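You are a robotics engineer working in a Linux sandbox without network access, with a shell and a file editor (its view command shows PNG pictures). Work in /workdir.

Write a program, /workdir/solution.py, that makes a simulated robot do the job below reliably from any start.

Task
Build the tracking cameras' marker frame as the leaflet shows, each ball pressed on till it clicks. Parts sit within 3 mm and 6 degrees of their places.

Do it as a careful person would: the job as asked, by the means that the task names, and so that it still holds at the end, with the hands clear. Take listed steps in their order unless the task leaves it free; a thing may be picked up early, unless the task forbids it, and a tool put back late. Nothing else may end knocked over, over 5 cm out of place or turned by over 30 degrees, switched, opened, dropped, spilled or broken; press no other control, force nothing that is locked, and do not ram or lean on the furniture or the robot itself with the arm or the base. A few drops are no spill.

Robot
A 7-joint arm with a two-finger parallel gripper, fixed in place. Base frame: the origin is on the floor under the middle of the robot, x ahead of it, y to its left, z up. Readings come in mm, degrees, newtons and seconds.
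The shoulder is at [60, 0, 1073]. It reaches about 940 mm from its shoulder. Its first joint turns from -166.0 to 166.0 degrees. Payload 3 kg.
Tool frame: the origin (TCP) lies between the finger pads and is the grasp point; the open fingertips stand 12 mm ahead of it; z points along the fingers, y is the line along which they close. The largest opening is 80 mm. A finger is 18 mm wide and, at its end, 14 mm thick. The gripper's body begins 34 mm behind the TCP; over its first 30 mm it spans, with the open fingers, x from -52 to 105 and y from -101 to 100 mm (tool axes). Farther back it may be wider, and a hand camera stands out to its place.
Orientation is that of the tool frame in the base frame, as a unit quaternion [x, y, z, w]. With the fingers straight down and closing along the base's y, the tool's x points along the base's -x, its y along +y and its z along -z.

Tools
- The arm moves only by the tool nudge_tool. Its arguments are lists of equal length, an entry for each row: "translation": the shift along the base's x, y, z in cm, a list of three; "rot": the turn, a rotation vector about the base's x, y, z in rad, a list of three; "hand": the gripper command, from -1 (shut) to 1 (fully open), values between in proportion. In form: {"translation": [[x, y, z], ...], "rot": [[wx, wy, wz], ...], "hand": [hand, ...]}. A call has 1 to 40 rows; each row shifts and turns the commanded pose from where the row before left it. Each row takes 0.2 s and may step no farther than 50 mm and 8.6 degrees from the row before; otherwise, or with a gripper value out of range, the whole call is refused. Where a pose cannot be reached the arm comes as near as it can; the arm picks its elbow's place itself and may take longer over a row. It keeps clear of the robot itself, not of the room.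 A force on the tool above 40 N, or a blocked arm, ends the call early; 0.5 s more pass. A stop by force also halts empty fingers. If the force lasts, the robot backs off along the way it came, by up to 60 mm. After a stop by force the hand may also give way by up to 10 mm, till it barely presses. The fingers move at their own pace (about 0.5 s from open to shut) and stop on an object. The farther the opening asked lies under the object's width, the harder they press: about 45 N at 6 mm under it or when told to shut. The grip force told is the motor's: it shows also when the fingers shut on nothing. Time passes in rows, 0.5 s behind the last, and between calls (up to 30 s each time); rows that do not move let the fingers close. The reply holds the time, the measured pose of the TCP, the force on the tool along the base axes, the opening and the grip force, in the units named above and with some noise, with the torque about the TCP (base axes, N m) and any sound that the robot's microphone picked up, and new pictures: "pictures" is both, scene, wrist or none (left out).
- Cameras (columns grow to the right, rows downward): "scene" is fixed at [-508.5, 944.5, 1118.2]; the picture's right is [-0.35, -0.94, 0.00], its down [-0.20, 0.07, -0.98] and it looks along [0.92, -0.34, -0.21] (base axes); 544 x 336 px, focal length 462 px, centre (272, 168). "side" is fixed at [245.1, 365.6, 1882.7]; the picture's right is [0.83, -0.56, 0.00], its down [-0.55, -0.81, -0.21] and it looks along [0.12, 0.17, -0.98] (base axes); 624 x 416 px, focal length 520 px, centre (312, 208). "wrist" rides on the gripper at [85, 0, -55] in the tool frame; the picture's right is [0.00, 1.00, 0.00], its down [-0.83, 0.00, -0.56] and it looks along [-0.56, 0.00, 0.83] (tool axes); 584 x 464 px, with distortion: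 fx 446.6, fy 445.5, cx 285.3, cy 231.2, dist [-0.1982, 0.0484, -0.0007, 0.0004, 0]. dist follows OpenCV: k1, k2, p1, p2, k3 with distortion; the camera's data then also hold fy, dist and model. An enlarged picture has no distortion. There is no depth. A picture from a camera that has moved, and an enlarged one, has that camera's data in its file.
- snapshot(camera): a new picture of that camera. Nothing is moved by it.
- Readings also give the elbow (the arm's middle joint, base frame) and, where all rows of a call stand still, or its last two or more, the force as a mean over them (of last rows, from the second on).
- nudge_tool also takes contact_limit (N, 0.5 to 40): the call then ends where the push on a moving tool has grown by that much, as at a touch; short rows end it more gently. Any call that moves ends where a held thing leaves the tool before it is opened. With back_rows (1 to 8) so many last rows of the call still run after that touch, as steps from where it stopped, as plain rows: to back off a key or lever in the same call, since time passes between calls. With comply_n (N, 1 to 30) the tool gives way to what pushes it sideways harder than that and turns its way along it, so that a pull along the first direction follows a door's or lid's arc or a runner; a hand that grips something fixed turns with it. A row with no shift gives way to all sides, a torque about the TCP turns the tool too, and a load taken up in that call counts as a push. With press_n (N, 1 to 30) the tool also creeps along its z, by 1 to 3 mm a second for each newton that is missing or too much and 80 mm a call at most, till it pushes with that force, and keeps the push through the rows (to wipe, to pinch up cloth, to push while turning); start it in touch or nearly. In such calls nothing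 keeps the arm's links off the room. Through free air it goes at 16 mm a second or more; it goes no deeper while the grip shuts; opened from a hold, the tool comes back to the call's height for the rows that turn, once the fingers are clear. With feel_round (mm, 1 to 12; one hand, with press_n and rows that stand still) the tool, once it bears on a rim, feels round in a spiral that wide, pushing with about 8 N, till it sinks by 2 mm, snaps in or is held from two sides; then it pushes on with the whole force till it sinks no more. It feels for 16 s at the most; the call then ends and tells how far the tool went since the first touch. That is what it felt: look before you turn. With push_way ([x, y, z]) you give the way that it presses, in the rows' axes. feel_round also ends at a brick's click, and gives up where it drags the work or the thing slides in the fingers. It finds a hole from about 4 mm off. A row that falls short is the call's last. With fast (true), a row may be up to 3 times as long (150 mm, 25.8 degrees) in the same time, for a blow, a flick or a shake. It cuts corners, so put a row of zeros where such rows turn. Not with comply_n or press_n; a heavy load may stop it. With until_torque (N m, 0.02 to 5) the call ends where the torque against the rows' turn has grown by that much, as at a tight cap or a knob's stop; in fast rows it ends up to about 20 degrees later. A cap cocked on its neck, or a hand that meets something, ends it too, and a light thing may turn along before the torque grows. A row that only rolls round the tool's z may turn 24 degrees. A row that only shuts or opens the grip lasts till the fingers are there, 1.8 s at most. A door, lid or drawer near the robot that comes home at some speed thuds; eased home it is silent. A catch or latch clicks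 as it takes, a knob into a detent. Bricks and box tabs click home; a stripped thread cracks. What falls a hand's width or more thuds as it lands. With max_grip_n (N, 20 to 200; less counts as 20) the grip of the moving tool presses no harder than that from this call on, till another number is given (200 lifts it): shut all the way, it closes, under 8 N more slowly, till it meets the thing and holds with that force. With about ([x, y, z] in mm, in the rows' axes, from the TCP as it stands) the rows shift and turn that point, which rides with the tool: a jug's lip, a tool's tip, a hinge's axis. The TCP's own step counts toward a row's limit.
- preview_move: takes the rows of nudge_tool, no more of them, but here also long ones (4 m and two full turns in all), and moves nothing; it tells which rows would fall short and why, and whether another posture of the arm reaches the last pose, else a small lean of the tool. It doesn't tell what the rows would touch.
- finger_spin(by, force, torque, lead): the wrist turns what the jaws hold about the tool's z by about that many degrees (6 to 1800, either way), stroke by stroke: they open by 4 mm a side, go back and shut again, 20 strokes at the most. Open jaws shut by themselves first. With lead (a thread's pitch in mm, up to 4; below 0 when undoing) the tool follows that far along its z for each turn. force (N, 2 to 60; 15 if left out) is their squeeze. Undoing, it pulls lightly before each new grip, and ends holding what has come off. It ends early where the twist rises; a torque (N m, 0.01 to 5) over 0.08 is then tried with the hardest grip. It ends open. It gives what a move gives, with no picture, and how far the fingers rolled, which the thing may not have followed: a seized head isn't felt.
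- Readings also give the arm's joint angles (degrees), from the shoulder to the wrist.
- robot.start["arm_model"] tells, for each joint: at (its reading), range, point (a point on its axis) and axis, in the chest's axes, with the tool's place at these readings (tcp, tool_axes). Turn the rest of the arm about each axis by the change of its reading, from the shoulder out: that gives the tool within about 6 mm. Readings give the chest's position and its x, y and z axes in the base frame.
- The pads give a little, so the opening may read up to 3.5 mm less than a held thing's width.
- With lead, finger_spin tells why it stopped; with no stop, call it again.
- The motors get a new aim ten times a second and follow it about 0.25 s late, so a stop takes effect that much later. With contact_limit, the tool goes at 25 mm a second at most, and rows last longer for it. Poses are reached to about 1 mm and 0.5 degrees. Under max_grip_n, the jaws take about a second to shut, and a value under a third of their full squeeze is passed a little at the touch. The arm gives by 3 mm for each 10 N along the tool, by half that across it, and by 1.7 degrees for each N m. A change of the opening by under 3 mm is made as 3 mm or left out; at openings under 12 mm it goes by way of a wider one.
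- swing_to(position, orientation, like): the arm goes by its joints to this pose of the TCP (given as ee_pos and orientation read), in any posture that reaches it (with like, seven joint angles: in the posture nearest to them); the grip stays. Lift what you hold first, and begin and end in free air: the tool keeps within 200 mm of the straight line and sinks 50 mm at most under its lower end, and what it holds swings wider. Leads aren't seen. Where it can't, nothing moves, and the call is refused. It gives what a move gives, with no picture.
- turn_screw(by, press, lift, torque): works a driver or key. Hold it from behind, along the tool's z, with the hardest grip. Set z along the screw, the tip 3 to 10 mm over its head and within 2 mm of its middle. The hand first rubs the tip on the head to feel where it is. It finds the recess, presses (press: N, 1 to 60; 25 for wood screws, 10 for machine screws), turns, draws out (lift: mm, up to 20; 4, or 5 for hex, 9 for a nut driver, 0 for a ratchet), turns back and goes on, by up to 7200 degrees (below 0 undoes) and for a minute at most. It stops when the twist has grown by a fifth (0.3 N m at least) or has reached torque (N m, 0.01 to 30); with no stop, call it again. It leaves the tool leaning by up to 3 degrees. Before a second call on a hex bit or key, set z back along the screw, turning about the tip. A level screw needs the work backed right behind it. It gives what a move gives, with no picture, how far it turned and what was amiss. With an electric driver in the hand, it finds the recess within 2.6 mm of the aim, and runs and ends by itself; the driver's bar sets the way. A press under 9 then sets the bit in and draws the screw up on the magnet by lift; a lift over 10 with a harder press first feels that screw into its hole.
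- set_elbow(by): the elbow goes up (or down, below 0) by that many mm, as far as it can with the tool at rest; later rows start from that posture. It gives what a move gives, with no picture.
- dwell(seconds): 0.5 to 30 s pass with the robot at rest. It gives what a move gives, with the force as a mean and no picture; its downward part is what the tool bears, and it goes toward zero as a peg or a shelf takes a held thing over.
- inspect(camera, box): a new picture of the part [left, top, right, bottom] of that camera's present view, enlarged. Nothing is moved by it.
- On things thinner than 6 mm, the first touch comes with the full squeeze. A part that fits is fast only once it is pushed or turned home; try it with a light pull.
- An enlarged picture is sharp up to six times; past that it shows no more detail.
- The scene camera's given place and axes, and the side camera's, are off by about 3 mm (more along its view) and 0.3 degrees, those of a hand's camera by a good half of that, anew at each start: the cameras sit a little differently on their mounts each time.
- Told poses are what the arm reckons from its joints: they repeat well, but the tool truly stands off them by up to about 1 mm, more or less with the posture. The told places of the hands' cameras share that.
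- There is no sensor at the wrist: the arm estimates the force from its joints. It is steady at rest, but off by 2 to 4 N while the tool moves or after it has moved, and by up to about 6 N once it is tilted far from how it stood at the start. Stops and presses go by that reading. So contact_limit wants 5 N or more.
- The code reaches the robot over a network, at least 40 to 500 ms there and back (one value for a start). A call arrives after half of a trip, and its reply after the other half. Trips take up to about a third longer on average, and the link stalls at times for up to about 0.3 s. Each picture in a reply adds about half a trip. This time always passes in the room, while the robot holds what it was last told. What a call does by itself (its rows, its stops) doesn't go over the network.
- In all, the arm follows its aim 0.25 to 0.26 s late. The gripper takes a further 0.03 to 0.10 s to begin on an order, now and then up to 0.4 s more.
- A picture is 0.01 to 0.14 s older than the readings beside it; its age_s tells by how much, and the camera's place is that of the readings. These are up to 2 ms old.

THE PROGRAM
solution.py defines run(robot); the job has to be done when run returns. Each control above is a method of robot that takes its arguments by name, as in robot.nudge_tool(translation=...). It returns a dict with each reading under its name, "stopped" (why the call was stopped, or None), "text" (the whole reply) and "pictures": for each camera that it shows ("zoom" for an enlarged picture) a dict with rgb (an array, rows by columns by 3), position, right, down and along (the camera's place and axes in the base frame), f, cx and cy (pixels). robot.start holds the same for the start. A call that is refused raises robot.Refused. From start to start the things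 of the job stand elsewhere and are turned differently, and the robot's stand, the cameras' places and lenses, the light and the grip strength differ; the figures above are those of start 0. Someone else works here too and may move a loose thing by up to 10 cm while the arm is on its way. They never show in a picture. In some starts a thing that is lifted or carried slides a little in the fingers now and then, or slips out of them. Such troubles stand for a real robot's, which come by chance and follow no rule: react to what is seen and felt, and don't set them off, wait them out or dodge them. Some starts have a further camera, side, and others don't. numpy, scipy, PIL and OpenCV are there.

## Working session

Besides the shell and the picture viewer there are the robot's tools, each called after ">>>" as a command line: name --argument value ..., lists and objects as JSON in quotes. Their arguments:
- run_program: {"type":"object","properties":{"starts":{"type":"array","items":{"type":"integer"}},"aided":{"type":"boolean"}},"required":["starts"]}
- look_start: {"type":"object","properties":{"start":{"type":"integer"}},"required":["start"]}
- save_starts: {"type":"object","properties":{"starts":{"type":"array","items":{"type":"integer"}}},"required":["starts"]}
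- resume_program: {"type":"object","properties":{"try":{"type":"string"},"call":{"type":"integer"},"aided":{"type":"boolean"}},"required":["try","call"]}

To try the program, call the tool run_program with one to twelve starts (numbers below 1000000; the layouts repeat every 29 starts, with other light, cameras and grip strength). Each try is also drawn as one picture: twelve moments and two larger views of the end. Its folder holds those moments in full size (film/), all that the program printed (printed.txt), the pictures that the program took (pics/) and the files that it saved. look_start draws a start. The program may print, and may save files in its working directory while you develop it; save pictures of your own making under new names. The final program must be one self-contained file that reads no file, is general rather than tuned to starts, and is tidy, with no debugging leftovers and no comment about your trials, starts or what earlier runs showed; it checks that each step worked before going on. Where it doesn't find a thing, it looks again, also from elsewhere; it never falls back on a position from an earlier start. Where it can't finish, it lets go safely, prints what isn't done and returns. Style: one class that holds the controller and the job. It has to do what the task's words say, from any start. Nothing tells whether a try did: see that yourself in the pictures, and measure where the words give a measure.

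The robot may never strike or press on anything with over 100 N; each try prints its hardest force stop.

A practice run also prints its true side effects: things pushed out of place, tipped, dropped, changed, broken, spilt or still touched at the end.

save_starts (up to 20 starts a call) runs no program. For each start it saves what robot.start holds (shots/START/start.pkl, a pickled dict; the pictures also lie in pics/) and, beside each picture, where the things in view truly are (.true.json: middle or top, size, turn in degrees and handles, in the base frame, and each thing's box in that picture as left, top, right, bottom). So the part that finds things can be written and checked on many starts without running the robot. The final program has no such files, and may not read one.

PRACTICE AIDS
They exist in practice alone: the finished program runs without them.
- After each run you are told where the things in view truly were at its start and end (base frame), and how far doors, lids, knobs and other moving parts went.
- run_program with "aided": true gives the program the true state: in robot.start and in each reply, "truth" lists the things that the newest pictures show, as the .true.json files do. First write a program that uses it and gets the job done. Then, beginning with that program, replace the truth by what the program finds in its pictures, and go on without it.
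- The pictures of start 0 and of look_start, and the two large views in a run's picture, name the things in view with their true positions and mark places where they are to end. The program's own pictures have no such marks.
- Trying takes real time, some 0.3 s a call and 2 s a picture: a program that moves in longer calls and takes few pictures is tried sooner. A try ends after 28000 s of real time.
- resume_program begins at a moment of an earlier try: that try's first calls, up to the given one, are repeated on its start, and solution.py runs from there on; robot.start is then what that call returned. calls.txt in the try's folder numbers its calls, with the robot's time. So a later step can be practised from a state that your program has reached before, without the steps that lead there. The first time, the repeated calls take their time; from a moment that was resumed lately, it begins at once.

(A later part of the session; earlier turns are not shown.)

```bash
cd /workdir; sed -n 1,450p src/f_job.py
```

```text
class FrameBuilder:
    """Finds the parts with the hand camera, plans each move round them and builds the frame."""

    def __init__(self, robot):
        self.robot = robot
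        start = robot.start
        self.model, self.chest = start["arm_model"], np.array(start["chest position"])
        self.shoulder = self.chest + self.model["point"][0]
        self.held = self.grip = self.first_grip = None
        self.parts, self.built, self.astray, self.snapped = {}, set(), set(), set()
        self.read(start)
        self.tool = self.aim = tool_poses(np.array([self.model["at"]]), self.model, self.chest)[0]
        self.lens = np.linalg.inv(self.tool) @ camera_pose(start["pictures"]["wrist"])
        self.bearing = self.bearing_of(self.tool[:3, 3])
        self.opening = 80.0
        self.mount = np.eye(4)
        self.white = self.table = self.ground = None
        self.surveys = 0
        self.surveyed = self.calibrated = self.sited = False

    # Moving

    def read(self, reply):
        self.reply = reply
        self.tool = make_pose(reply["ee_pos"], Rotation.from_quat(reply["orientation"]).as_rotvec(degrees=True))
        self.joints = np.array(reply["joint angles"])
        self.width = reply["grip_width"]
        if "snap" in str(reply.get("heard")):
            self.snapped.add(self.held)

    def bearing_of(self, point):
        x, y = (point - self.shoulder)[:2]
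        return np.degrees(np.arctan2(y, x))

    def follow(self, way, **options):
        """Moves through some poses, a row for each, and tells whether nothing ended the move early."""
        legs = list(zip([self.aim, *way], way))
        try:
            self.read(self.robot.nudge_tool(
                translation=[((b - a)[:3, 3] / 10).tolist() for a, b in legs],
                rot=[np.radians(turn_between(a, b)).tolist() for a, b in legs],
                hand=[self.opening / 40 - 1] * len(legs), pictures="none", **options))
        except self.robot.Refused:
            return False
        arrived = not self.reply["stopped"] and "out of reach" not in self.reply["text"]
        self.aim = way[-1] if arrived else self.tool
        self.check_hold()
        return arrived

    def move(self, target, step=40.0, **options):
        return self.follow(between(self.aim, target, step), **options)

    def rise(self, height, step=40.0):
        return self.move(shifted(self.aim, height * UP), step)

    def set_opening(self, opening):
        if opening != self.opening:
            self.opening = opening
            self.read(self.robot.nudge_tool(translation=[[0, 0, 0]] * 3, rot=[[0, 0, 0]] * 3,
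                                            hand=[opening / 40 - 1] * 3, pictures="none"))

    def check_hold(self):
        if self.held and self.width < KINDS[kind_of(self.held)].width - 7:
            name, self.held = self.held, None
            del self.parts[name]
            self.astray.add(name)
            raise RuntimeError(f"the {name} has left the fingers")

    def bodies(self, tools):
        """The frames and boxes of the hand and of what it holds."""
        hand = [(tools, hand_boxes(self.width))]
        return hand + [(tools @ self.grip, BOUNDS[self.held][None])] if self.held else hand

    def are_free(self, tools):
        """At which of these poses the hand and what it holds stay well clear of everything."""
        if self.table is None:
            return np.ones(len(tools), bool)
        bodies = self.bodies(tools)
        free = np.all([lowest(*body) > self.table + CLEARANCE - 2 for body in bodies], 0)
        bodies += [(shifted(frames, -KINDS[kind_of(self.held)].sag * UP), boxes) for frames, boxes in bodies[1:]]
        for name, points in clouds_of(self.parts, self.held).items():
            for body in bodies:
                free &= gaps(*body, points) > MARGINS.get(name, 3) + 8
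        return free

    def joint_way(self, joints, count):
        return tool_poses(np.linspace(self.joints, joints, count), self.model, self.chest)

    def travel(self, target):
        """Swings to a pose by the lowest free way, rising before and sinking after as needed."""
        for _ in range(12):
            ends = np.array([shifted(target, lift * UP) for lift in
                             np.arange(0, max(self.aim[2, 3] - target[2, 3], 0) + 70, 22)])
            rows, strains = postures(ends, self.shoulder)
            if np.isinf(strains).all():
                break
            for end, joints, strain in zip(ends, rows, strains):
                if np.isfinite(strain) and self.are_free(self.joint_way(joints, 40)).all():
                    if not (self.swing(end, joints) and (end[2, 3] == target[2, 3] or self.move(target))):
                        raise RuntimeError("the hand was stopped on its way")
                    return
            if not self.rise(25):
                self.move(shifted(self.aim, -30 * heading(self.bearing_of(self.aim[:3, 3]))))
        raise RuntimeError("there is no free way for the hand")

    def swing(self, target, joints):
        """Goes by the joints, in legs so short that they keep to the checked way; tells whether it arrived."""
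        rows = np.linspace(self.joints, joints, int(np.abs(joints - self.joints)[:6].max() / 45) + 2)[1:]
        return all(map(self.swing_leg, [*tool_poses(rows, self.model, self.chest)[:-1], target], rows))

    def swing_leg(self, target, joints):
        try:
            self.read(self.robot.swing_to(position=target[:3, 3].tolist(), like=joints.tolist(),
                                          orientation=Rotation.from_matrix(target[:3, :3]).as_quat().tolist()))
        except self.robot.Refused:
            return self.follow_corners([*self.joint_way(joints, 10)[1:-1], target], 40)
        self.aim = self.tool if self.reply["stopped"] else target
        self.check_hold()
        return not self.reply["stopped"]

    def follow_corners(self, corners, step):
        way = [pose for a, b in zip([self.aim, *corners], corners) for pose in between(a, b, step)]
        return all(self.follow(way[k:k + 40]) for k in range(0, len(way), 40))

    def carry(self, target):
        """Takes the held part to a pose of the tool: gently, low, and round things rather than over them."""
        joints, strain = postures(target, self.shoulder)
        shift = (target - self.aim)[:3, 3]
        count = int(max(np.linalg.norm(shift) / 14, np.abs(joints - self.joints).max() / 7)) + 3
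        line = self.joint_way(joints[0], count)
        line[0], line[-1] = self.aim, target
        line[:, :3, 3] = np.linspace(self.aim[:3, 3], target[:3, 3], len(line))
        line[:, 2, 3] += self.table + CLEARANCE - np.min([lowest(*body) for body in self.bodies(line)], 0)
        bow = np.outer(np.sin(np.linspace(0, np.pi, len(line))), np.cross(UP, shift))
        cost, way = min((self.route(line, bow * bulge) for bulge in (0, -0.15, 0.15, -0.3, 0.3, -0.5, 0.5)),
                        key=lambda route: route[0])
        for end, pose in ((0, self.aim), (-1, target)):
            way[end, 2, 3] = max(way[end, 2, 3], pose[2, 3])
        if np.isfinite(cost + strain[0]):
            self.follow_corners(way, 18)
        self.travel(target)

    def route(self, line, detour):
        """The cost and the poses of a way beside a line, raised where something stands in it."""
        way, rises, blocked = line.copy(), np.zeros(len(line)), np.ones(len(line), bool)
        way[:, :3, 3] += detour
        while blocked.any() and rises.max() < 220:
            blocked[blocked] = ~self.are_free(way[blocked])
            rises[blocked] += 12
            way[blocked, 2, 3] += 12
        way[:, 2, 3] += maximum_filter1d(rises, 3) - rises
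        room = lookup(self.ground, (way @ self.grip)[:, :3, 3])
        steps = np.linalg.norm(np.gradient(way[:, :2, 3], axis=0), axis=1)
        cost = steps @ (1 + rises / 20 + 3 * np.maximum(1 - room / 90, 0) ** 2)
        return cost if not blocked.any() and np.isfinite(postures(way, self.shoulder)[1]).all() else np.inf, way

    def sink(self, distance, give, step=1.2):
        """Lowers the tool by a distance, or till it lags so far behind its aim; tells how far it went."""
        top, lag = self.tool[2, 3], self.tool[2, 3] - self.aim[2, 3]
        while top - self.tool[2, 3] < distance and self.tool[2, 3] - self.aim[2, 3] - lag < give:
            if not self.rise(-step):
                break
        return top - self.tool[2, 3]

    def unload(self):
        self.rise(max(self.tool[2, 3] - self.aim[2, 3] - 0.5, 0.0), step=4)

    # Seeing

    def snap(self):
        picture = self.robot.snapshot(camera="wrist")["pictures"]["wrist"]
        self.tool = camera_pose(picture) @ np.linalg.inv(self.lens)
        if self.held:
            self.parts[self.held] = self.tool @ self.grip
        return picture, self.tool, self.width

    def look(self):
        return make_view(*self.snap(), self.white, self.mount)

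    def others(self, name):
        return {other: pose for other, pose in self.parts.items() if other != name}

    def match(self, name, pose, view, reach):
        """A part's pose near the expected one, and the share of its outline that the view bears out."""
        turn = play_of(name, pose)
        for span in (reach, 7) if reach > 12 else (reach,):
            pose = search(name, pose, [view], self.others(name), span, turn)
        return fit(name, pose, [view], self.others(name), (3, 3, 0, 0, 0, turn), span / 3)[:2]

    def locate(self, name, view, again=False):
        """Measures from near where a part is; its height is known from what it rests on."""
        reaches = (3, 10, 30)[:2 + is_lying(self.parts[name]) - again]
        pose, support = max((self.match(name, self.parts[name], view, reach) for reach in reaches),
                            key=lambda found: found[1])
        doubtful = name in ARM_LENGTH and self.is_loose(name) and overhangs(view, name, pose)
        if support < (0.8 if doubtful else 0.4):
            self.astray.add(name)
            raise RuntimeError(f"the {name} is not where it was")
        self.parts[name] = pose

    def best_match(self, name, poses, views, fallen=False):
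        """Of some likely poses of a part, the one that the views bear out best, or None."""
        best, best_score, others = None, 0.0, self.others(name)
        for pose in poses:
            sizes = [outline_size(view, name, pose, others) for view in views]
            pose, support = self.match(name, pose, views[np.argmax(sizes)], 9)
            if max(sizes) < 8 or name in POST_LENGTH and not shows_colour(views[np.argmax(sizes)], name, pose):
                continue
            score = support - 0.45
            if fallen:
                turn = play_of(name, pose)
                lean = turn * (middle_of(name, pose)[2] > self.table + 15)
                pose, support, _ = fit(name, pose, views, others, (2, 2, lean, 0, 2 * lean, turn), 3)
                score = (support - 0.45) * sum(outline_size(view, name, pose, others) for view in views)
            middle = middle_of(name, pose)[None]
            if score > best_score and all(gaps(other[None], BOUNDS[n][None], middle)[0] for n, other in others.items()):
                best, best_score = pose, score
        return best

    def usual_poses(self, name, views, classes):
        poses = [] if name in BALLS else guesses(name, resting(name, self.table), views, classes)
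        if is_round(name) and "holder" in self.parts:
            holder = self.parts["holder"]
            poses = [pose for pose in poses if gaps(holder[None], BOUNDS["holder"][None], pose[None, :3, 3])[0] > 5]
            poses += [holder @ make_pose(slot) for slot in HOLDER_SLOTS[kind_of(name)]]
        return poses

    def find_fallen(self, name, views, classes):
        """Looks for a part in all the ways that it may have come to rest."""
        seats = [self.parts[base] @ SEATS[name] for base in {BASES[name]} & self.parts.keys()]
        if name in BALLS:
            pose = find_ball(views, self.table, self.ground, self.others(name))
            return self.best_match(name, seats, views) if pose is None else pose
        poses = self.usual_poses(name, views, classes)
        if name in POST_LENGTH:
            seats += poses + guesses(name, resting(name, self.table + HOLDER_HEIGHT), views, classes)
            poses = guesses(name, resting(name, self.table, LYING[name]), views, classes)
        return self.best_match(name, seats + [lean for flat in poses for lean in leanings(name, flat)], views, True)

    def find(self, name, known, views, classes):
        """A part's pose: where it was, else where such parts stand, else wherever it may have fallen."""
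        astray = name in self.astray and name in BASES
        pose = self.find_fallen(name, views, classes) if astray else None
        if pose is None and name in known:
            pose = self.best_match(name, [known[name]], views)
        if pose is None and not astray:
            pose = self.best_match(name, self.usual_poses(name, views, classes), views)
        if pose is None and not astray and name in BASES:
            self.astray.add(name)
            pose = self.find_fallen(name, views, classes)
        return right_way_round(views, name, pose) if pose is not None and name in ARM_LENGTH else pose

    def make_out_ball(self, name, views):
        """A ball's pose from near views. One on its side may roll on, so it is followed from view to view."""
        known, others = self.parts[name], self.others(name)
        spot = middle_of(name, known) * FLAT + floor_under(name, known) * UP
        standing = search(name, search(name, make_pose(spot), views, others, 24, 0), views, others, 6, 0)
        found = [(0.0, standing)] + [(0.0, level(spot, yaw) @ resting(name, 0, tilt))
                                     for tilt, yaw in lattice(BALL_TILTS, range(0, 360, 40))]
        for view, reach in zip(views[-2:], (40, 12)):
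            matches = [self.match(name, pose, view, reach if is_lying(pose) else 3) for _, pose in found]
            found = sorted(((score + support - 4 * misprint(view, name, pose), pose)
                            for (score, _), (pose, support) in zip(found, matches)), key=lambda item: -item[0])[:6]
        return found[0][1] if found[0][0] > 0.7 else None

    def examine(self, name):
        """Looks closely, from two sides and from above, at how a part lies that has gone astray."""
        self.set_opening(80.0)
        views = self.look_round(middle_of(name, self.parts[name]), 200, (10, 10, 33))
        if len(views) < 2:
            raise RuntimeError(f"the {name} is out of reach")
        pose = (self.make_out_ball(name, views) if name in BALLS
                else self.find_fallen(name, views, [classify(view.image) for view in views]))
        if pose is None:
            del self.parts[name]
            raise RuntimeError(f"the {name} cannot be made out")
        self.parts[name] = pose
        self.astray.discard(name)

    def survey(self):
        """Looks over the table from high up, from other places each time, and finds all the parts."""
        radius, tilt = ((520, 12), (560, 18), (470, 8))[self.surveys % 3]
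        self.surveys += 1
        self.set_opening(80.0)
        bearings = np.linspace(max(self.bearing - 75, -95), min(self.bearing + 75, 95), 8)
        if self.bearing_of(self.tool[:3, 3]) > bearings.mean():
            bearings = bearings[::-1]
        shots = []
        for bearing in bearings:
            self.travel(hand_pose(self.shoulder + radius * heading(bearing) + 225 * UP, bearing + 180, tilt))
            shots.append(self.snap())
        self.white = table_colour([shot[0] for shot in shots])
        self.interpret([make_view(*shot, self.white, self.mount) for shot in shots])

    def interpret(self, views):
        if not self.calibrated:
            self.table, self.parts = find_table_height(views), {}
        leaflet = find_leaflet(views, self.table)
        if leaflet is not None:
            self.parts["leaflet"] = leaflet
        elif "leaflet" not in self.parts:
            raise RuntimeError("the leaflet is not in sight")
        views = [without(view, corners_of("leaflet", self.parts["leaflet"]), 3) for view in views]
        classes = [classify(view.image) for view in views]
        known, self.parts = self.parts, {"leaflet": self.parts["leaflet"]}
        for name in sorted(("holder", "block", *BASES), key=lambda name: name in BALLS and name in self.astray):
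            if name in self.built and BASES[name] in self.parts:
                pose = self.parts[BASES[name]] @ SEATS[name]
                if name in self.astray and self.best_match(name, [pose], views) is None:
                    self.built.remove(name)
            if name not in self.built or BASES[name] not in self.parts:
                pose = self.find(name, known, views, classes)
            if pose is not None:
                self.parts[name] = pose
        missing = [name for name in MODELS if name not in self.parts]
        if missing:
            raise RuntimeError("not in sight: " + ", ".join(missing))
        self.ground = find_ground(views, self.table, self.parts)
        self.surveyed, self.sited = True, False

    def look_round(self, spot, distance, tilts):
        """Views of a spot, one for each tilt of the hand, from sides as far apart as can be reached."""
        views, seen = [], []
        inward = -heading(self.bearing_of(spot))
        for tilt in tilts:
            tools = np.array([hand_pose((0, 0, 0), yaw, tilt) for yaw in range(0, 360, 15)])
            tools[:, :3, 3] = spot - (tools @ self.lens @ [0, 0, distance, 1])[:, :3]
            tools = np.concatenate([shifted(tools, pull * inward) for pull in (0, 30, 60)])
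            pulls = np.repeat([0, 1, 2], len(tools) // 3)
            apart = [sum(np.linalg.norm(turn_between(tool, other)) ** 0.5 for other in seen) for tool in tools]
            possible = (postures(tools, self.shoulder)[1] < 1.2) & self.are_free(tools)
            merits = np.where(possible, apart - 4 * pulls, -np.inf)
            if np.isfinite(merits.max()):
                seen.append(tools[np.argmax(merits)])
                self.travel(seen[-1])
                views.append(self.look())
        return views

    def calibrate(self):
        """Finds the camera's true place on the hand, and the table's height, from views round the block."""
        views = self.look_round(middle_of("block", self.parts["block"]), 250, (30, 0) * 3)
        if len(views) < 3:
            raise RuntimeError("the block cannot be looked at")
        starts = [self.match("block", shifted(self.parts["block"], rise * UP), views[-1], 18)[0] for rise in (-9, 0, 9)]
        pose, support, mount = max((fit("block", start, views, self.others("block"), (5, 5, 8, 0, 0, 3), reach=6,
                                        camera_slack=(1, 1, 1, 0.1, 0.1, 0.1)) for start in starts),
                                   key=lambda found: found[1])
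        if support < 0.45:
            raise RuntimeError("the views of the block disagree")
        self.parts = {name: shifted(part, (pose[2, 3] - self.table) * UP) for name, part in self.parts.items()}
        self.parts["block"], self.table, self.mount = pose, pose[2, 3], self.mount @ mount
        self.calibrated, self.surveyed = True, False

    # Planning

    def is_loose(self, name):
        return name in BASES and name not in self.built

    def rooms(self, frames, boxes, clouds):
        """For each thing and each way (a row of frames), the room that the boxes leave beyond its margin."""
        return {name: gaps(frames.reshape(-1, 4, 4), boxes, points).reshape(frames.shape[:2]).min(1)
                - MARGINS.get(name, 3) for name, points in clouds.items()}

    def crowding(self, frames, boxes, clouds):
        cost = np.zeros(len(frames))
        for name, room in self.rooms(frames, boxes, clouds).items():
            clash = BLOCKED if self.is_loose(name) else np.inf
            cost += np.where(room < 0, clash, 0.6 * np.maximum(1 - room / 18, 0) ** 2)
        return cost

    def effort(self, ways, opening, clouds, swivels=SWIVELS):
        """The cost of each way (a row of tool poses) for the arm and the hand."""
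        boxes, tools = hand_boxes(opening), ways.reshape(-1, 4, 4)
        joints, strain = postures(tools, self.shoulder, swivels)
        strain[lowest(tools, boxes) < self.table + 0.5] = np.inf
        cost = strain.reshape(ways.shape[:2]).max(1)
        cost[(np.abs(np.diff(joints.reshape(*ways.shape[:2], 7), axis=1)) > 90).any((1, 2))] = np.inf
        possible = np.isfinite(cost)
        cost[possible] = np.maximum(cost[possible], postures(shifted(ways[possible, 0], HOVER * UP), self.shoulder)[1])
        possible = np.isfinite(cost)
        cost[possible] += self.crowding(ways[possible], boxes, clouds)
        wrists = (tools @ levels(-joints[:, 4:] * UP, 0)).reshape(ways.shape)
        possible = np.isfinite(cost)
        cost[possible] += self.crowding(wrists[possible], WRIST_LINK, clouds)
        return cost

    def efforts(self, name, poses, grips, clouds):
        ways = (poses[:, None] @ grips).reshape(-1, 1, 4, 4)
        return self.effort(ways, opening_for(name, poses[0]), clouds).reshape(len(poses), -1)

    def can_grip(self, name, clouds):
        return np.isfinite(self.efforts(name, self.parts[name][None], grips_of(name, anyhow=True)[0], clouds).min())

    def plan(self, name, parts, goals, goal_costs, anyhow=False):
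        """The cheapest way to take a part and to set it down at one of the goals."""
        clouds, starts = clouds_of(parts, name), spun(name, parts[name])
        grips, costs = grips_of(name, parts[name], anyhow)
        takes = self.efforts(name, starts, grips, clouds)
        best = np.argsort(costs + takes.min(0))[:40]
        grips, costs, takes = grips[best], costs[best], takes[:, best]
        puts = self.efforts(name, goals, grips, clouds) + goal_costs[:, None]
        twists = (3 - np.einsum("sij,gij->sg", starts[:, :3, :3], goals[:, :3, :3])) / 8
        costs = costs + takes[:, None] + puts + twists[..., None]
        start, goal, grip = np.unravel_index(np.argmin(costs), costs.shape)
        return Plan(costs.min(), grips[grip], np.array([starts[start], goals[goal]]))

    def plan_fitting(self, name, parts):
        goals = spun(name, parts[BASES[name]] @ SEATS[name])
        outward = (goals[0] - parts["block"])[:3, 3] * FLAT
        against_arm = np.maximum(goals[:, :3, 0] @ outward / (np.linalg.norm(outward) + 10) - 0.4, 0)
        crowding = self.crowding(goals[:1, None], BOUNDS[name][None], clouds_of(parts, name, BASES[name]))
        return self.plan(name, parts, goals, crowding + 4 * against_arm * is_round(name))

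    def outlook(self, site):
        """The cost of building the frame with the block at a site."""
        parts, cost = {**self.parts, "block": site}, 0.0
        for name, base in BASES.items():
            step = self.plan_fitting(name, parts).cost
            if np.isinf(step) and name in ARM_LENGTH:
                step = BLOCKED + self.plan_drag(name, parts).cost
            cost += min(step, 4 * BLOCKED)
            parts[name] = parts[base] @ SEATS[name]
        return cost

    def places(self, name, reach, turns, outline):
        """Level poses round a part at which an outline lies on the table, with their costs."""
        pose = self.parts[name]
        steps = np.arange(-reach, reach + 1, 20)
        moves = lattice(steps, steps, turns)
        poses = levels(moves + [*pose[:2, 3], yaw_of(pose)], self.table)
        points = place_all(poses, outline)
        room = lookup(self.ground, points).min(1)
        if room.max() <= 3:
            raise RuntimeError(f"there is no room on the table for the {name}")
        radii = np.linalg.norm((points - self.shoulder) * FLAT, axis=2)
        costs = (np.linalg.norm(moves[:, :2], axis=1) / 300 + np.abs(moves[:, 2]) / 240
                 + 3 * np.maximum(1 - room / 30, 0) ** 2 + (np.maximum(radii.max(1) - 720, 0) / 70) ** 2
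                 + (np.maximum(380 - radii.min(1), 0) / 50) ** 2)
        best = np.argsort(np.where(room > 3, costs, np.inf))[:min((room > 3).sum(), 1500)]
        return poses[best], costs[best]

    def glance(self, sites):
        """A quick guess at the cost of building the frame at each site."""
        frame, gone, costs = completed({"block": np.eye(4)}), ["block"], np.zeros(len(sites))
        for name in ARM_LENGTH:
            gone.append(name)
            clouds = clouds_of(self.parts, *gone)
            costs += self.efforts(name, sites @ frame[name], grips_of(name)[0][[5, 7]], clouds).min(1)
```

```bash
cd /workdir; sed -n 450,884p src/f_job.py
```

```text
            costs += self.efforts(name, sites @ frame[name], grips_of(name)[0][[5, 7]], clouds).min(1)
            costs += self.crowding(sites[:, None] @ frame[name], BOUNDS[name][None], clouds)
        for name in POST_LENGTH:
            apart = np.linalg.norm((sites @ frame[name] - self.parts["holder"])[:, :2, 3], axis=1)
            costs += 2 * np.maximum(1 - apart / 220, 0)
        return costs

    def plan_slides(self, sites):
        """For each site, the cheapest way to slide the block there."""
        block, clouds = self.parts["block"], clouds_of(self.parts, "block")
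        ways = np.array([slide_way(block, site, 9) for site in sites])
        grips, costs = grips_of("block")
        opening = opening_for("block", block)
        costs = costs + np.stack([self.effort(ways @ grip, opening, clouds, SWIVELS[:1]) for grip in grips], 1)
        costs += 1 + self.crowding(ways[:, 1:], BOUNDS["block"][None], clouds)[:, None]
        room = lookup(self.ground, place_all(ways[:, 1:], footprint("block")))
        costs += 2 * BLOCKED * (room < 2).mean(2).max(1)[:, None]
        costs[np.abs(sites - block)[:, :2].max((1, 2)) < 1e-3] = 0
        return [Plan(cost.min(), grips[cost.argmin()], way) for cost, way in zip(costs, ways)]

    def plan_site(self):
        """The slide that brings the block to where the frame is built most easily."""
        frame = completed({"block": np.eye(4)})
        outline = np.vstack([place(frame[name], footprint(name)) for name in ("block", *ARM_LENGTH)])
        sites, costs = self.places("block", 300, np.arange(-180, 180, 15), outline)
        # Round parts roll if they fall, so their seats are kept away from the table's edge and from other things.
        room = lookup(self.ground, place_all(sites, np.array([frame[post][:3, 3] for post in POST_LENGTH])))
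        costs += 5 * (np.maximum(1 - room / 120, 0) ** 2).sum(1)
        glances = self.glance(sites)
        best = np.argsort(costs + glances)[:300]
        slides = [slide._replace(cost=slide.cost + cost)
                  for slide, cost in zip(self.plan_slides(sites[best]), costs[best])]
        shortlist = np.argsort([slide.cost for slide in slides] + glances[best])[:10]
        return min((slides[k]._replace(cost=slides[k].cost + self.outlook(slides[k].way[-1])) for k in shortlist),
                   key=lambda plan: plan.cost)

    def plan_parking(self, name, needed, tilt=0.0):
        """How to set a part down, standing or tilted, well away from the needed points and from all else."""
        rest, clouds, lying = resting(name, 0, tilt), clouds_of(self.parts, name), tilt > 0
        corners, righting = corners_of(name, rest), is_lying(self.parts[name]) and not lying
        turns = np.arange(-180, 180, 20) if play_of(name, rest) else [0]
        covered = place(rest, CLOUDS[name]) if lying else footprint(name)
        spots, costs = self.places(name, 240 if is_round(name) else 360, turns, covered)
        padded = np.array([corners.min(0), corners.max(0)]) + np.outer((-1, 1), FLAT) * (25 if is_round(name) else 12)
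        costs += self.crowding(spots[:, None], padded[None], {**clouds, "needed": needed})
        best = np.argsort(costs)[:600 if lying else 60]
        spots, costs = spots[best] @ rest, costs[best]
        if righting:
            tops = np.array([self.parts["holder"] @ make_pose(spot) for spot in HOLDER_SPOTS])
            crowding = self.crowding(tops[:, None], BOUNDS[name][None], clouds_of(self.parts, name, "holder"))
            spots, costs = np.concatenate([spots, tops]), np.concatenate([costs, crowding + (name not in BALLS)])
        grips = grips_of(name, rest)[0][:2 if lying else None]
        costs += self.efforts(name, spots, grips, clouds).min(1).clip(0, BLOCKED)
        best = np.argsort(costs)[:len(costs) if righting else 40 if lying else 8]
        goals = np.array([spun(name, spot) for spot in spots[best]])
        costs = np.repeat(costs[best], goals.shape[1])
        return self.plan(name, self.parts, goals.reshape(-1, 4, 4), costs, not righting)

    def plan_drag(self, name, parts):
        """How to draw a flat part nearer, or a lying post along its axis, with the shut fingers on its back."""
        pose, clouds = parts[name], clouds_of(parts, name)
        outward = (middle_of(name, pose) - self.shoulder) * FLAT
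        bearing = self.bearing_of(middle_of(name, pose))
        if not is_round(name):
            swerves = np.linspace(-60, 60, 5)
            shifts = -np.clip(np.linalg.norm(outward) - 760, 40, 80) * heading(bearing + swerves)
            costs = (swerves / 50) ** 2
        else:
            shifts = np.outer((-45, 45, -80, 80, -120, 120), heading(yaw_of(pose)))
            costs = np.linalg.norm(shifts, axis=1) / 100
        ways = np.array([[shifted(pose, shift * t) for t in np.linspace(0, 1, 4)] for shift in shifts])
        costs += self.crowding(ways[:, 1:], BOUNDS[name][None] + [[4], [-4]], clouds)
        costs += 2 * BLOCKED * (lookup(self.ground, place_all(ways[:, -1], CLOUDS[name])) < 2).mean(1)
        if is_lying(pose):
            costs += self.efforts(name, ways[:, -1], grips_of(name, pose, True)[0], clouds).min(1).clip(0, BLOCKED)
        grips, grip_costs = presses_of(name, pose, bearing)
        costs = costs[:, None] + grip_costs + [self.effort(way @ grips[:, None], 0, clouds) for way in ways]
        way, grip = np.unravel_index(np.argmin(costs), costs.shape)
        return Plan(costs.min(), grips[grip], ways[way])

    def blockers(self, name, plan, opening):
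        clouds = clouds_of(self.parts, name)
        hand = self.rooms((plan.way @ plan.grip)[None], hand_boxes(opening), clouds)
        part = self.rooms(plan.way[None, 1:], BOUNDS[name][None], clouds)
        return [other for other in clouds if self.is_loose(other) and min(hand[other], part[other]) < 0]

    # Handling

    def approach(self, name, plan, opening):
        """Brings the hand over a part and measures the part."""
        self.parts[name] = plan.way[0]
        self.set_opening(opening)
        self.travel(shifted(plan.way[0] @ plan.grip, HOVER * UP))
        view = self.look()
        self.locate(name, view)
        if name in ARM_LENGTH:
            self.parts[name] = right_way_round([view], name, self.parts[name])
            if self.parts[name][:3, 0] @ plan.way[0][:3, 0] < 0:
                raise RuntimeError(f"the {name} lies the other way round")

    def take(self, name, plan):
        self.approach(name, plan, opening_for(name, plan.way[0]))
        if not self.move(self.parts[name] @ plan.grip, step=3, contact_limit=9):
            raise RuntimeError(f"the fingers did not get down to the {name}")
        self.locate(name, self.look(), again=True)
        miss = (self.parts[name] @ plan.grip - self.tool)[:3, 3]
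        if np.linalg.norm(miss) > 0.6:
            self.move(shifted(self.aim, miss))
        grip = np.linalg.inv(self.tool) @ self.parts[name]
        self.set_opening(0.0)
        if not -3.5 < self.width - KINDS[kind_of(name)].width < (9 if is_lying(self.parts[name]) else 3.5):
            raise RuntimeError(f"the fingers did not close on the {name}")
        self.held, self.grip, self.first_grip = name, grip, grip

    def lift(self):
        if not (self.rise(22, step=5) and self.rise(15)):
            raise RuntimeError(f"the {self.held} did not come up")

    def release(self, pose=None):
        """Lets go of the held part, which rests at a pose or else flat on the table, and rises clear of it."""
        name, self.held = self.held, None
        held = self.tool @ self.grip
        self.parts[name] = level(held[:3, 3] * FLAT + self.table * UP, yaw_of(held)) if pose is None else pose
        self.set_opening(opening_for(name, self.parts[name]))
        self.rise(20, step=8)
        self.rise(55)

    def slipped(self, pivot, slide, roll, pitch):
        """The held part's pose, had it slid down and then tipped about a pivot since it was taken."""
        slip = make_pose(turn=(roll, pitch, 0)) @ make_pose(-slide * UP)
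        return pivot @ slip @ np.linalg.inv(pivot) @ self.tool @ self.first_grip

    def fit_held(self, start, view, slack, reach, pivot):
        """The held part's pose near a start, the share of its outline borne out, and its merit by that."""
        others = self.others(self.held)
        pose, support, _ = fit(self.held, start, [view], others, slack, reach, pivot)
        return pose, support, (support - 0.4) * outline_size(view, self.held, pose, others)

    def find_upset(self, pose, view, pivot):
        """A clearly better pose of a round part whose top has come down between the pads, or None."""
        name, upset = self.held, UPSETS[kind_of(self.held)]
        view = view._replace(valid=np.ones_like(view.valid))
        best, least = None, max(upset.doubt * self.fit_held(pose, view, KINDS[kind_of(name)].firm, 1.5, pivot)[2], 0)
        for start in [self.tool @ self.grip] + [self.slipped(pivot, *slip) for slip in upset.slips]:
            pose, support, merit = self.fit_held(start, view, upset.slack, 3.5, pivot)
            above = place(pose, BOUNDS[name][1] * UP)[2] - self.tool[2, 3]
            if merit > least and support > 0.65 and -8 < above < 18:
                best, least = pose, merit
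        return best

    def measure_grip(self, view):
        """Measures how the held part lies between the fingers, where it may have slid down or tipped."""
        name, kind = self.held, KINDS[kind_of(self.held)]
        expected = self.tool @ self.grip
        size = outline_size(view, name, expected, self.others(name))
        if size < (7 if name in POST_LENGTH else 25):
            return
        pivot = make_pose(self.tool[:3, 3]) @ shifted(expected, -expected[:3, 3])
        # A short post shows too little to be measured, unless it has slid out from between the fingers.
        pose, support, merit = self.fit_held(expected, view, kind.firm, 1.5, pivot) if size >= 12 else (expected, 0, 7)
        trusted = abs((np.linalg.inv(expected) @ pose)[0, 3]) < 2
        merit *= 1.12 if trusted else 1
        starts = [(expected, 0.0)] + [(self.slipped(pivot, *slip), np.hypot(*slip[1:])) for slip in kind.slips]
        for start, tipping in starts if support < 0.93 or not trusted else ():
            slid, _, rival = self.fit_held(start, view, kind.loose, 2.5, pivot)
            if rival * (1 - tipping / 200) > merit:
                pose, merit = slid, rival * (1 - tipping / 200)
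        upset = self.find_upset(pose, view, pivot) if is_round(name) else None
        if upset is None and merit <= 0:
            raise RuntimeError(f"the {name} cannot be seen between the fingers")
        self.parts[name] = pose if upset is None else upset
        self.grip = np.linalg.inv(self.tool) @ self.parts[name]

    def steer(self, goal):
        """Moves so that the held part comes to a pose."""
        if not self.move(goal @ np.linalg.inv(self.tool @ self.grip) @ self.aim, step=15):
            raise RuntimeError(f"the {self.held} was stopped on its way")

    def trim(self, goal):
        """The arm settles in small jerks, so it is rocked a little till the held part rests on its aim."""
        for count in range(14):
            spot = (self.tool @ self.grip)[:3, 3]
            miss = goal[:3, 3] - spot
            if np.linalg.norm(miss * (1, 1, 0.2)) < 0.22:
                break
            gain = 1.0 if np.linalg.norm(miss * FLAT) > 0.8 else np.array([0.4, 0.4, 1.0])
            self.move(make_pose(spot + gain * miss, 0.1 * heading(137 * count)) @ shifted(self.aim, -spot), step=6)

    def height_over(self, goal):
        return (self.tool @ self.grip - goal)[2, 3]

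    def insert(self, name, plan):
        """Lines the held part up by sight and feels it into its seat, trying beside the aim after a miss."""
        base, depth = BASES[name], KINDS[kind_of(name)].depth
        seat = np.linalg.inv(self.parts[base]) @ plan.way[-1]
        self.carry(shifted(plan.way[-1], (depth + 55) * UP) @ np.linalg.inv(self.grip))

        def aim():
            view = self.look()
            self.measure_grip(view)
            self.locate(base, view)
            return self.parts[base] @ seat

        for gap in (25, 10):
            self.steer(shifted(aim(), (depth + gap) * UP))
        for offset in OFFSETS:
            goal = aim() @ make_pose((*offset, 0))
            self.trim(shifted(goal, (depth + 2) * UP))
            if self.sink(6, give=1.6) > 4 and self.press_home(goal):
                self.unload()
                return self.release(goal)
            self.unload()
            self.rise(max(depth + 10 - self.height_over(goal), 0), step=6)
        raise RuntimeError(f"the {name} does not go into the {base}")

    def press_home(self, goal):
        if self.held not in BALLS:
            self.sink(self.height_over(goal) + 3, give=2.5, step=2)
            return self.height_over(goal) < 3
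        self.snapped.discard(self.held)
        for _ in range(16):
            if self.held in self.snapped or self.reply["contact_force"][2] > 30 or not self.rise(-1.2):
                break
        return self.held in self.snapped

    def is_seated(self, name):
        seat = self.parts[BASES[name]] @ SEATS[name]
        return np.linalg.norm(middle_of(name, self.parts[name]) - middle_of(name, seat)) < 3

    def confirm(self, name):
        """Makes sure by sight that a part that was let go sits in its seat."""
        self.locate(name, self.look())
        if not self.is_seated(name):
            self.astray.add(name)
            raise RuntimeError(f"the {name} has not stayed in its seat")
        self.parts[name] = self.parts[BASES[name]] @ SEATS[name]
        self.built.add(name)

    def set_down(self, spot):
        self.carry(shifted(spot, 30 * UP) @ np.linalg.inv(self.grip))
        self.measure_grip(self.look())
        self.steer(shifted(spot, 6 * UP))
        self.sink(12, give=1.2)
        self.unload()
        if is_lying(spot):
            self.astray.add(self.held)
        self.release(spot)

    def slide_block(self, plan):
        self.take("block", plan)
        way = slide_way(self.parts["block"], plan.way[-1], 40)
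        arrived = self.follow(way @ np.linalg.inv(way[0]) @ self.aim, contact_limit=25)
        self.release()
        self.locate("block", self.look())
        miss = corners_of("block", self.parts["block"]) - corners_of("block", way[-1])
        self.sited = arrived and np.abs(miss).max() < 6

    def drag(self, name, plan):
        self.approach(name, plan, 0.0)
        if not self.move(shifted(self.parts[name] @ plan.grip, 5 * UP), step=3, contact_limit=9):
            raise RuntimeError(f"the fingers did not get down to the {name}")
        if self.sink(12, give=1.8) >= 12:
            raise RuntimeError(f"the fingers did not meet the {name}")
        self.move(shifted(self.aim, (plan.way[-1] - plan.way[0])[:3, 3]), step=4, contact_limit=15)
        self.rise(60)
        self.set_opening(80.0)
        self.parts[name] = shifted(self.parts[name], 0.7 * (plan.way[-1] - plan.way[0])[:3, 3])
        self.astray |= {name} & POST_LENGTH.keys()
        self.surveyed = False

    # The job

    def park(self, name, plan):
        self.take(name, plan)
        self.lift()
        self.set_down(plan.way[-1])

    def move_aside(self, name, needed):
        """Parks a part out of the way, standing rather than as it lies, or else drags it."""
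        if name in self.astray:
            self.examine(name)
        lying, opening = is_lying(self.parts[name]), opening_for(name, self.parts[name])
        options = [(self.plan_parking(name, needed), 0, opening, self.park)]
        for tilt in () if not lying else BALL_TILTS if name in BALLS else [LYING[name]]:
            if tilt < tilt_of(self.parts[name]) + 25:
                options.append((self.plan_parking(name, needed, tilt), BLOCKED + tilt / 12, opening, self.park))
        if name in ARM_LENGTH or name in POST_LENGTH and lying:
            options.append((self.plan_drag(name, self.parts), 4 * BLOCKED if lying else BLOCKED / 2, 0, self.drag))
        for plan, _, opening, action in sorted(options, key=lambda option: option[0].cost + option[1]):
            if np.isfinite(plan.cost) and not self.blockers(name, plan, opening):
                return action(name, plan)
        raise RuntimeError(f"the {name} cannot be reached")

    def make_way(self, name, plan):
        """Moves aside a loose part that is in a plan's way; tells whether there was one."""
        opening = opening_for(name, plan.way[0])
        blockers = self.blockers(name, plan, opening)
        if blockers:
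            site = plan.way[-1] if name == "block" else self.parts["block"]
            ways = [swept(plan.way, BOUNDS[name][None]), swept(plan.way @ plan.grip, hand_boxes(opening))]
            self.move_aside(blockers[0], np.vstack([frame_before(blockers[0], site), *ways]))
        return bool(blockers)

    def site_block(self):
        """Takes the next step towards having the block where the frame is to be built."""
        plan = self.plan_site()
        stuck = not self.can_grip("block", clouds_of(self.parts, "block"))
        if np.isinf(plan.cost) or stuck and plan.cost > 4 * BLOCKED:
            pull = self.plan_drag("block", self.parts)
            if np.isfinite(pull.cost) and lookup(self.ground, pull.way[-1][:3, 3]) > 30:
                return self.make_way("block", pull) or self.drag("block", pull)
        if np.isinf(plan.cost):
            raise RuntimeError("there is no place for the frame")
        for name in ARM_LENGTH:
            if not self.can_grip(name, {}):
                now, later = (self.plan_drag(name, {**self.parts, "block": block}) for block in plan.way[[0, -1]])
                if now.cost < min(later.cost, BLOCKED):
                    return self.drag(name, now)
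        if np.allclose(plan.way[0], plan.way[-1], atol=1e-3):
            self.sited = True
        elif not self.make_way("block", plan):
            self.slide_block(plan)

    def advance(self, name):
        """Fits a part, or first stands it up, or brings nearer what could not be taken, or clears the way."""
        frame, parts = completed({"block": self.parts["block"]}), dict(self.parts)
        if name in self.astray:
            self.examine(name)
            parts[name] = self.parts[name]
            if self.is_seated(name) and (name not in BALLS or name in self.snapped):
                return self.confirm(name)
        for part in self.left_to_do()[:2 if name == "red arm" else 1]:
            if is_lying(parts[part]) or np.isinf(self.plan_fitting(part, parts).cost):
                return self.move_aside(part, frame_before(part, frame["block"]))
            parts[part] = frame[part]
        plan = self.plan_fitting(name, self.parts)
        if not self.make_way(name, plan):
            self.take(name, plan)
            self.lift()
            self.insert(name, plan)
            self.confirm(name)

    def measure_skews(self):
        """Measures the built frame; tells how far the middle of each arm stands to the side of its place."""
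        self.set_opening(80.0)
        views = self.look_round(np.mean([self.parts[post][:3, 3] for post in POST_LENGTH], 0), 290, (20, 20))
        if not views:
            raise RuntimeError("the frame cannot be looked at")
        for name in ("block", *ARM_LENGTH):
            self.locate(name, max(views, key=lambda view: outline_size(view, name, self.parts[name], self.parts)))
            self.parts[name] = fit(name, self.parts[name], views, self.others(name), (2, 2, 0, 0, 0, 2))[0]
        self.parts.update(completed({name: self.parts[name] for name in ("block", *ARM_LENGTH)}))
        return {arm: abs(middle_of(arm, np.linalg.inv(self.parts["block"] @ SEATS[arm]) @ self.parts[arm])[1])
                for arm in ARM_LENGTH}

    def straighten(self, arm):
        """Leads an arm back to its place by its ball, which goes a little too far first, as the post has play."""
        ball = next(ball for ball in BALLS if BASES[BASES[ball]] == arm)
        plan = self.plan_fitting(ball, self.parts)
        if np.isinf(plan.cost):
            raise RuntimeError(f"the {ball} cannot be reached")
        self.take(ball, plan)
        frame = completed({"block": self.parts["block"]})
        shift = (frame[ball] - self.parts[ball])[:3, 3] * FLAT
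        goal = shifted(self.aim, shift)
        if self.move(shifted(goal, 3 * unit(shift)), step=1.5, contact_limit=9):
            self.move(goal, step=1.5)
        self.release(frame[ball])
        self.parts.update(frame)

    def square_up(self):
        """Straightens any arm that has swung in its slot; tells whether both stand square in the end."""
        for rounds_left in range(5, -1, -1):
            skews = self.measure_skews()
            if max(skews.values()) < MOST_SKEW or not rounds_left:
                return max(skews.values()) < MOST_SKEW
            self.straighten(max(skews, key=skews.get))

    def back_off(self):
        """Sets down what the hand holds and lifts the open hand clear."""
        if self.held in BASES:
            self.astray.add(self.held)
            try:
                self.unload()
                self.lift()
                self.parts[self.held] = self.tool @ self.grip
                around = place(self.parts["block"], lattice(range(-100, 201, 20), range(-100, 201, 20), [10]))
                plan = self.plan_parking(self.held, around, LYING[self.held] if is_lying(self.parts[self.held]) else 0)
                self.set_down(plan.way[-1])
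            except RuntimeError as trouble:
                print(f"Setback: {trouble}.")
        if self.held in BASES:
            with suppress(RuntimeError):
                self.sink(250, give=2.5, step=2)
                self.unload()
        if self.held:
            self.release()
        elif self.tool[2, 3] < self.shoulder[2] - 50:
            self.set_opening(self.opening or min(self.width + 15, 80.0))
            self.rise(60)

    def left_to_do(self):
        return [name for name in BASES if name not in self.built]

    def build(self):
        setbacks, square = 0, False
        for _ in range(120):
            try:
                if not self.surveyed:
                    self.survey()
                elif not self.calibrated:
                    self.calibrate()
                elif not (self.sited or self.built):
                    self.site_block()
                elif self.left_to_do():
                    self.advance(self.left_to_do()[0])
                else:
                    square = self.square_up()
                    break
            except RuntimeError as trouble:
                print(f"Setback: {trouble}.")
                self.surveyed, setbacks = False, setbacks + 1
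                self.back_off()
                if setbacks > 15:
                    break
        if self.tool[2, 3] < self.shoulder[2]:
            self.rise(80)
        if self.left_to_do():
            print("Not fitted: " + ", ".join(self.left_to_do()) + ".")
        else:
            print("The frame is built." if square else "All parts are fitted, but an arm may stand askew.")


def run(robot):
    FrameBuilder(robot).build()
```

```bash
cd /workdir; cat src/d_kin.py; cat src/a_head.py
```

```text
UPPER_ARM, FOREARM, ELBOW_OFFSET, WRIST_OFFSET, HAND_LENGTH = 316.0, 384.0, 82.5, 88.0, 207.0
JOINT_LOW = np.array([-100.0, -94.0, -150.0, 30.0, -150.0, 12.0, -198.0])
JOINT_HIGH = np.array([100.0, 94.0, 150.0, 165.0, 150.0, 165.0, 108.0])
WRIST_LINK = np.array([[(40.0, -95.0, -265.0), (142.0, 95.0, -158.0)]])
SWIVELS = np.array([0.0, -20.0, 20.0, -38.0, 38.0, -55.0, 55.0])


def joint_angles(tools, shoulder, swivels):
    """The joint angles for each tool pose and each swivel of the elbow, and the reach to spare."""
    def angle(a, b, axis):
        return np.arctan2(dot(np.cross(a, b), axis), dot(a, b))

    upper, lower = np.hypot(UPPER_ARM, ELBOW_OFFSET), np.hypot(FOREARM, ELBOW_OFFSET)
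    crank = np.arctan2(ELBOW_OFFSET, [UPPER_ARM, FOREARM])
    swivels = np.radians(swivels)[:, None]
    x, z = tools[:, None, :3, 0], tools[:, None, :3, 2]
    flange = tools[:, None, :3, 3] - HAND_LENGTH * z - shoulder
    offset = unit(flange * FLAT - dot(flange * FLAT, z) * z)
    for _ in range(10):
        wrist = flange - WRIST_OFFSET * offset
        span = np.sqrt(dot(wrist, wrist))
        out = wrist / span
        lift = unit(UP - out[..., 2:] * out)
        lift = lift * np.cos(swivels) + np.cross(out, lift) * np.sin(swivels)
        bend = np.arccos(np.clip((span ** 2 - upper ** 2 - lower ** 2) / (2 * upper * lower), -1, 1))
        rise = np.arctan2(lower * np.sin(bend), upper + lower * np.cos(bend)) + crank[0]
        elbow = bend + crank.sum()
        forearm = out * np.cos(rise - elbow) + lift * np.sin(rise - elbow)
        wanted = unit(forearm - dot(forearm, z) * z)
        settled = np.linalg.norm(wanted - offset, axis=-1) < 0.03
        offset = unit(offset + wanted + 1e-9)
    arm, hinge = out * np.cos(rise) + lift * np.sin(rise), np.cross(lift, out)
    ahead = np.where(dot(arm * FLAT, out) < 0, -1.0, 1.0)
    base = np.arctan2(ahead * arm[..., 1:2], ahead * arm[..., :1])
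    joints = np.degrees(np.concatenate([
        base, ahead * np.arccos(arm[..., 2:]), angle(heading(np.degrees(base[..., 0]) + 90), hinge, arm), elbow,
        angle(hinge, np.cross(forearm, z), forearm), np.arccos(dot(forearm, z)), angle(-offset, x, z)], -1))
    joints[..., 6] = wrap(joints[..., 6] + 45) - 45
    return joints, np.where(settled, upper + lower - span[..., 0], -1.0)


def postures(tools, shoulder, swivels=SWIVELS):
    """The easiest posture for each tool pose, and its strain: inf where there is none."""
    joints, spare = joint_angles(np.reshape(tools, (-1, 4, 4)), shoulder, swivels)
    room = np.minimum(joints - JOINT_LOW, JOINT_HIGH - joints)
    strain = ((swivels / 45) ** 2 + (np.maximum(1 - room[..., 5:] / 20, 0) ** 2).sum(-1)
              + 1.5 * np.maximum(1 - spare / 45, 0) ** 2)
    strain = np.where((room.min(-1) > 0) & (spare > 5), strain, np.inf)
    return joints[np.arange(len(joints)), strain.argmin(1)], strain.min(1)


def tool_poses(joints, model, chest):
    """The tool's poses for rows of joint angles."""
    poses = np.tile(make_pose(chest), (len(joints), 1, 1))
    for axis, point, turns in zip(model["axis"], np.array(model["point"]), (joints - model["at"]).T):
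        link = np.tile(np.eye(4), (len(joints), 1, 1))
        link[:, :3, :3] = Rotation.from_rotvec(np.outer(turns, unit(np.array(axis))), degrees=True).as_matrix()
        link[:, :3, 3] = point - link[:, :3, :3] @ point
        poses = poses @ link
    tool = make_pose(model["tcp"])
    tool[:3, :3] = Rotation.from_matrix(np.transpose(model["tool_axes"])).as_matrix()
    return poses @ tool


def between(a, b, step):
    """At most 40 poses that lead straight from a to b."""
    shift, turn = b[:3, 3] - a[:3, 3], turn_between(a, b)
    count = min(int(max(np.linalg.norm(shift) / step, np.linalg.norm(turn) / min(step / 2, 7.5))) + 1, 40)
    return [make_pose(a[:3, 3] + t * shift, t * turn) @ shifted(a, -a[:3, 3]) for t in np.arange(1, count + 1) / count]


def hand_boxes(opening):
    """Boxes round the fingers, the gripper, its camera and the wrist, in the tool frame."""
    half = opening / 2
    return np.array([
        [(-9.5, half, -9), (9.5, half + 14.5, 12)], [(-9.5, -half - 14.5, -9), (9.5, -half, 12)],
        [(-11, half + 2, -34), (11, half + 27, -9)], [(-11, -half - 27, -34), (11, -half - 2, -9)],
        [(-24, -102, -65), (24, 102, -34)], [(-31, -102, -110), (31, 102, -65)], [(-53, -19, -85), (-24, 19, -44)],
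        [(74, -26, -86), (111, 26, -50)], [(31, -15, -100), (80, 15, -70)], [(-48, -93, -260), (48, 85, -110)]])


def cloud(name):
    """Points on and in a part, for telling what touches it."""
    spacing = 20 if name == "leaflet" else 11
    return lattice(*(np.linspace(low, high, int((high - low) / spacing) + 2) for low, high in BOUNDS[name].T))


CLOUDS = {name: cloud(name) for name in MODELS}


def gaps(frames, boxes, points):
    """For each frame, the distance from its boxes to the nearest of the points."""
    nearest = np.full(len(frames), np.inf)
    middle = points.mean(0)
    reach = np.linalg.norm(np.abs(boxes).max(1), axis=1).max() + np.linalg.norm(points - middle, axis=1).max() + 40
    close = np.flatnonzero(np.linalg.norm(frames[:, :3, 3] - middle, axis=1) < reach)
    for rows in np.array_split(close, len(close) // 300 + 1):
        local = ((points - frames[rows, None, :3, 3]) @ frames[rows, :3, :3]).astype(np.float32)
        for low, high in boxes.astype(np.float32):
            outside = np.maximum(np.maximum(low - local, local - high), 0)
            nearest[rows] = np.minimum(nearest[rows], np.einsum("npk,npk->np", outside, outside).min(1, initial=np.inf))
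    return np.sqrt(nearest)


def lowest(frames, boxes):
    """For each frame, the height of the lowest corner of its boxes."""
    corners = np.vstack([lattice(*box.T) for box in boxes])
    return (frames[:, 2, :3] @ corners.T).min(1) + frames[:, 2, 3]
"""Builds the tracking cameras' marker frame as its leaflet shows.

Lengths are in mm, angles in degrees; poses are 4 x 4 matrices in the base frame.
A part's origin lies on its underside: in the middle, or for an arm at the tip of
its dovetail, with x running to its hole.
"""
from collections import namedtuple
from contextlib import suppress

import cv2
import numpy as np
from scipy.ndimage import maximum_filter1d
from scipy.spatial import ConvexHull
from scipy.spatial.transform import Rotation

UP = np.array([0.0, 0.0, 1.0])
FLAT = np.array([1.0, 1.0, 0.0])

Piece = namedtuple("Piece", "points planes tone")
View = namedtuple("View", "image valid camera focal centre")


def unit(v):
    return v / np.linalg.norm(v, axis=-1, keepdims=True)


def dot(a, b):
    return (a * b).sum(-1, keepdims=True)


def wrap(angle):
    return (angle + 180.0) % 360.0 - 180.0


def heading(angle):
    a = np.radians(angle)
    return np.stack([np.cos(a), np.sin(a), 0.0 * a], -1)


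def make_pose(position=(0, 0, 0), turn=(0, 0, 0)):
    """A pose from a position and a rotation vector."""
    pose = np.eye(4)
    pose[:3, :3] = cv2.Rodrigues(np.radians(np.array(turn, float)))[0]
    pose[:3, 3] = position
    return pose


def level(position, yaw=0.0):
    return make_pose(position, (0, 0, yaw))


def hand_pose(position, yaw, tilt=0.0):
    """Fingers down, the camera towards yaw and raised by tilt."""
    return level(position, yaw) @ make_pose(turn=(180, 0, 0)) @ make_pose(turn=(0, tilt, 0))


def shifted(pose, shift):
    return make_pose(shift) @ pose


def place(pose, points):
    return np.asarray(points, float) @ pose[:3, :3].T + pose[:3, 3]


def yaw_of(pose):
    return np.degrees(np.arctan2(-pose[0, 1], pose[1, 1]))


def tilt_of(pose):
    return np.degrees(np.arccos(np.clip(pose[2, 2], -1, 1)))


def is_lying(pose):
    return tilt_of(pose) > 40


def turn_between(a, b):
    return Rotation.from_matrix(b[:3, :3] @ a[:3, :3].T).as_rotvec(degrees=True)


def lattice(*axes):
    return np.stack(np.meshgrid(*axes, indexing="ij"), -1).reshape(-1, len(axes)).astype(float)


def solid(points, tone=None):
    planes = np.unique(ConvexHull(points).equations.round(4), axis=0)
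    return Piece(np.asarray(points, float), planes, tone)


def ring(radius, height, x=0.0, y=0.0):
    return radius * heading(np.arange(0, 360, 7.5)) + [x, y, height]


def turned(profile, tone=None):
    return solid(np.vstack([ring(radius, height) for radius, height in profile]), tone)


def bar(sections, height, tone, bevel=0.3):
    """A bevelled bar along x, from its sections (x, half width) at both ends."""
    (x0, w0), (x1, w1) = sections
    return solid([(x, side * w, z)
                  for z, cut in ((0, bevel), (bevel, 0), (height - bevel, 0), (height, bevel))
                  for x, w in ((x0 + cut, w0 - cut), (x1 - cut, w1 - cut))
                  for side in (-1, 1)], tone)


def mark(radius, x, y, height, tone):
    return Piece(ring(radius, height, x, y), None, tone)


THICKNESS = 20.0
HOLDER_HEIGHT = 22.0
SPIGOT = 16.0
STUD = 6.0
BALL_CENTRE = 18.5
ARM_LENGTH = {"red arm": 166.0, "green arm": 126.0}
POST_LENGTH = {"blue post": 117.0, "green post": 87.0, "red post": 62.0}
BALLS = ("first ball", "second ball", "third ball")
HOLE_FROM_END = 14.0
# The tilt of a part that lies on its side. A ball may also rest with its collar in the air.
LYING = {**dict.fromkeys(POST_LENGTH, 90.0), **dict.fromkeys(BALLS, 79.0)}
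BALL_TILTS = (79.0, 115.0, 150.0, 180.0)


def arm_model(name):
    length, tone = ARM_LENGTH[name], name.split()[0]
    return [bar([(0, 12.0), (17, 6.7)], THICKNESS, tone), bar([(17, 13), (length, 13)], THICKNESS, tone),
            mark(6.4, length - HOLE_FROM_END, 0, THICKNESS, "hole in " + tone)]


def post_model(name):
    top = POST_LENGTH[name] - STUD
    return [turned([(8.4, SPIGOT - 0.3), (8.4, top - 1), (7.4, top)], name.split()[0]),
            turned([(6, 0), (6, SPIGOT)]), turned([(3, top), (3, top + STUD)])]


def ball_model():
    profile = [(12.5 * np.cos(a), BALL_CENTRE + 12.5 * np.sin(a)) for a in np.radians(np.arange(-85, 90, 10))]
    return [turned(profile, "grey"), turned([(7.2, 0), (7.2, 7.2)], "dark")]


MODELS = {
    "block": [bar([(-40, 40), (40, 40)], THICKNESS, "dark"), mark(6.4, 0, 0, THICKNESS, "hole"),
              mark(6, 28, -25, THICKNESS, "red"), mark(6, -25, 28, THICKNESS, "green")],
    "holder": [bar([(-80, 55), (80, 55)], HOLDER_HEIGHT, "wood"), mark(6.4, 55, 30, HOLDER_HEIGHT, "hole")],
    "leaflet": [solid(lattice((-210, 210), (0, 310), (-3, 0)))],
    **{name: arm_model(name) for name in ARM_LENGTH},
    **{name: post_model(name) for name in POST_LENGTH},
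    **{name: ball_model() for name in BALLS},
}

# Weights of R, G and B that come out higher on a piece than around it.
TONES = {"red": (0.95, -0.55, -0.55), "green": (-0.55, 0.95, -0.55), "blue": (-0.55, -0.55, 0.95),
         "wood": (1, 0, -1), "dark": (-0.25, -0.25, -0.25), "hole": (-0.33, -0.33, -0.33),
         "hole in red": (-0.7, 0, 0), "hole in green": (0, -0.7, 0)}

FINGER = np.vstack([lattice((-9.5, 9.5), (0, 14), (-9, 12)), lattice((-11, 11), (16, 27), (-34, -26))])

BOUNDS = {name: np.array([f(np.vstack([piece.points for piece in pieces]), 0) for f in (np.min, np.max)])
          for name, pieces in MODELS.items()}


def middle_of(name, pose):
    return place(pose, BOUNDS[name].mean(0))


def corners_of(name, pose):
    return place(pose, lattice(*BOUNDS[name].T))
```

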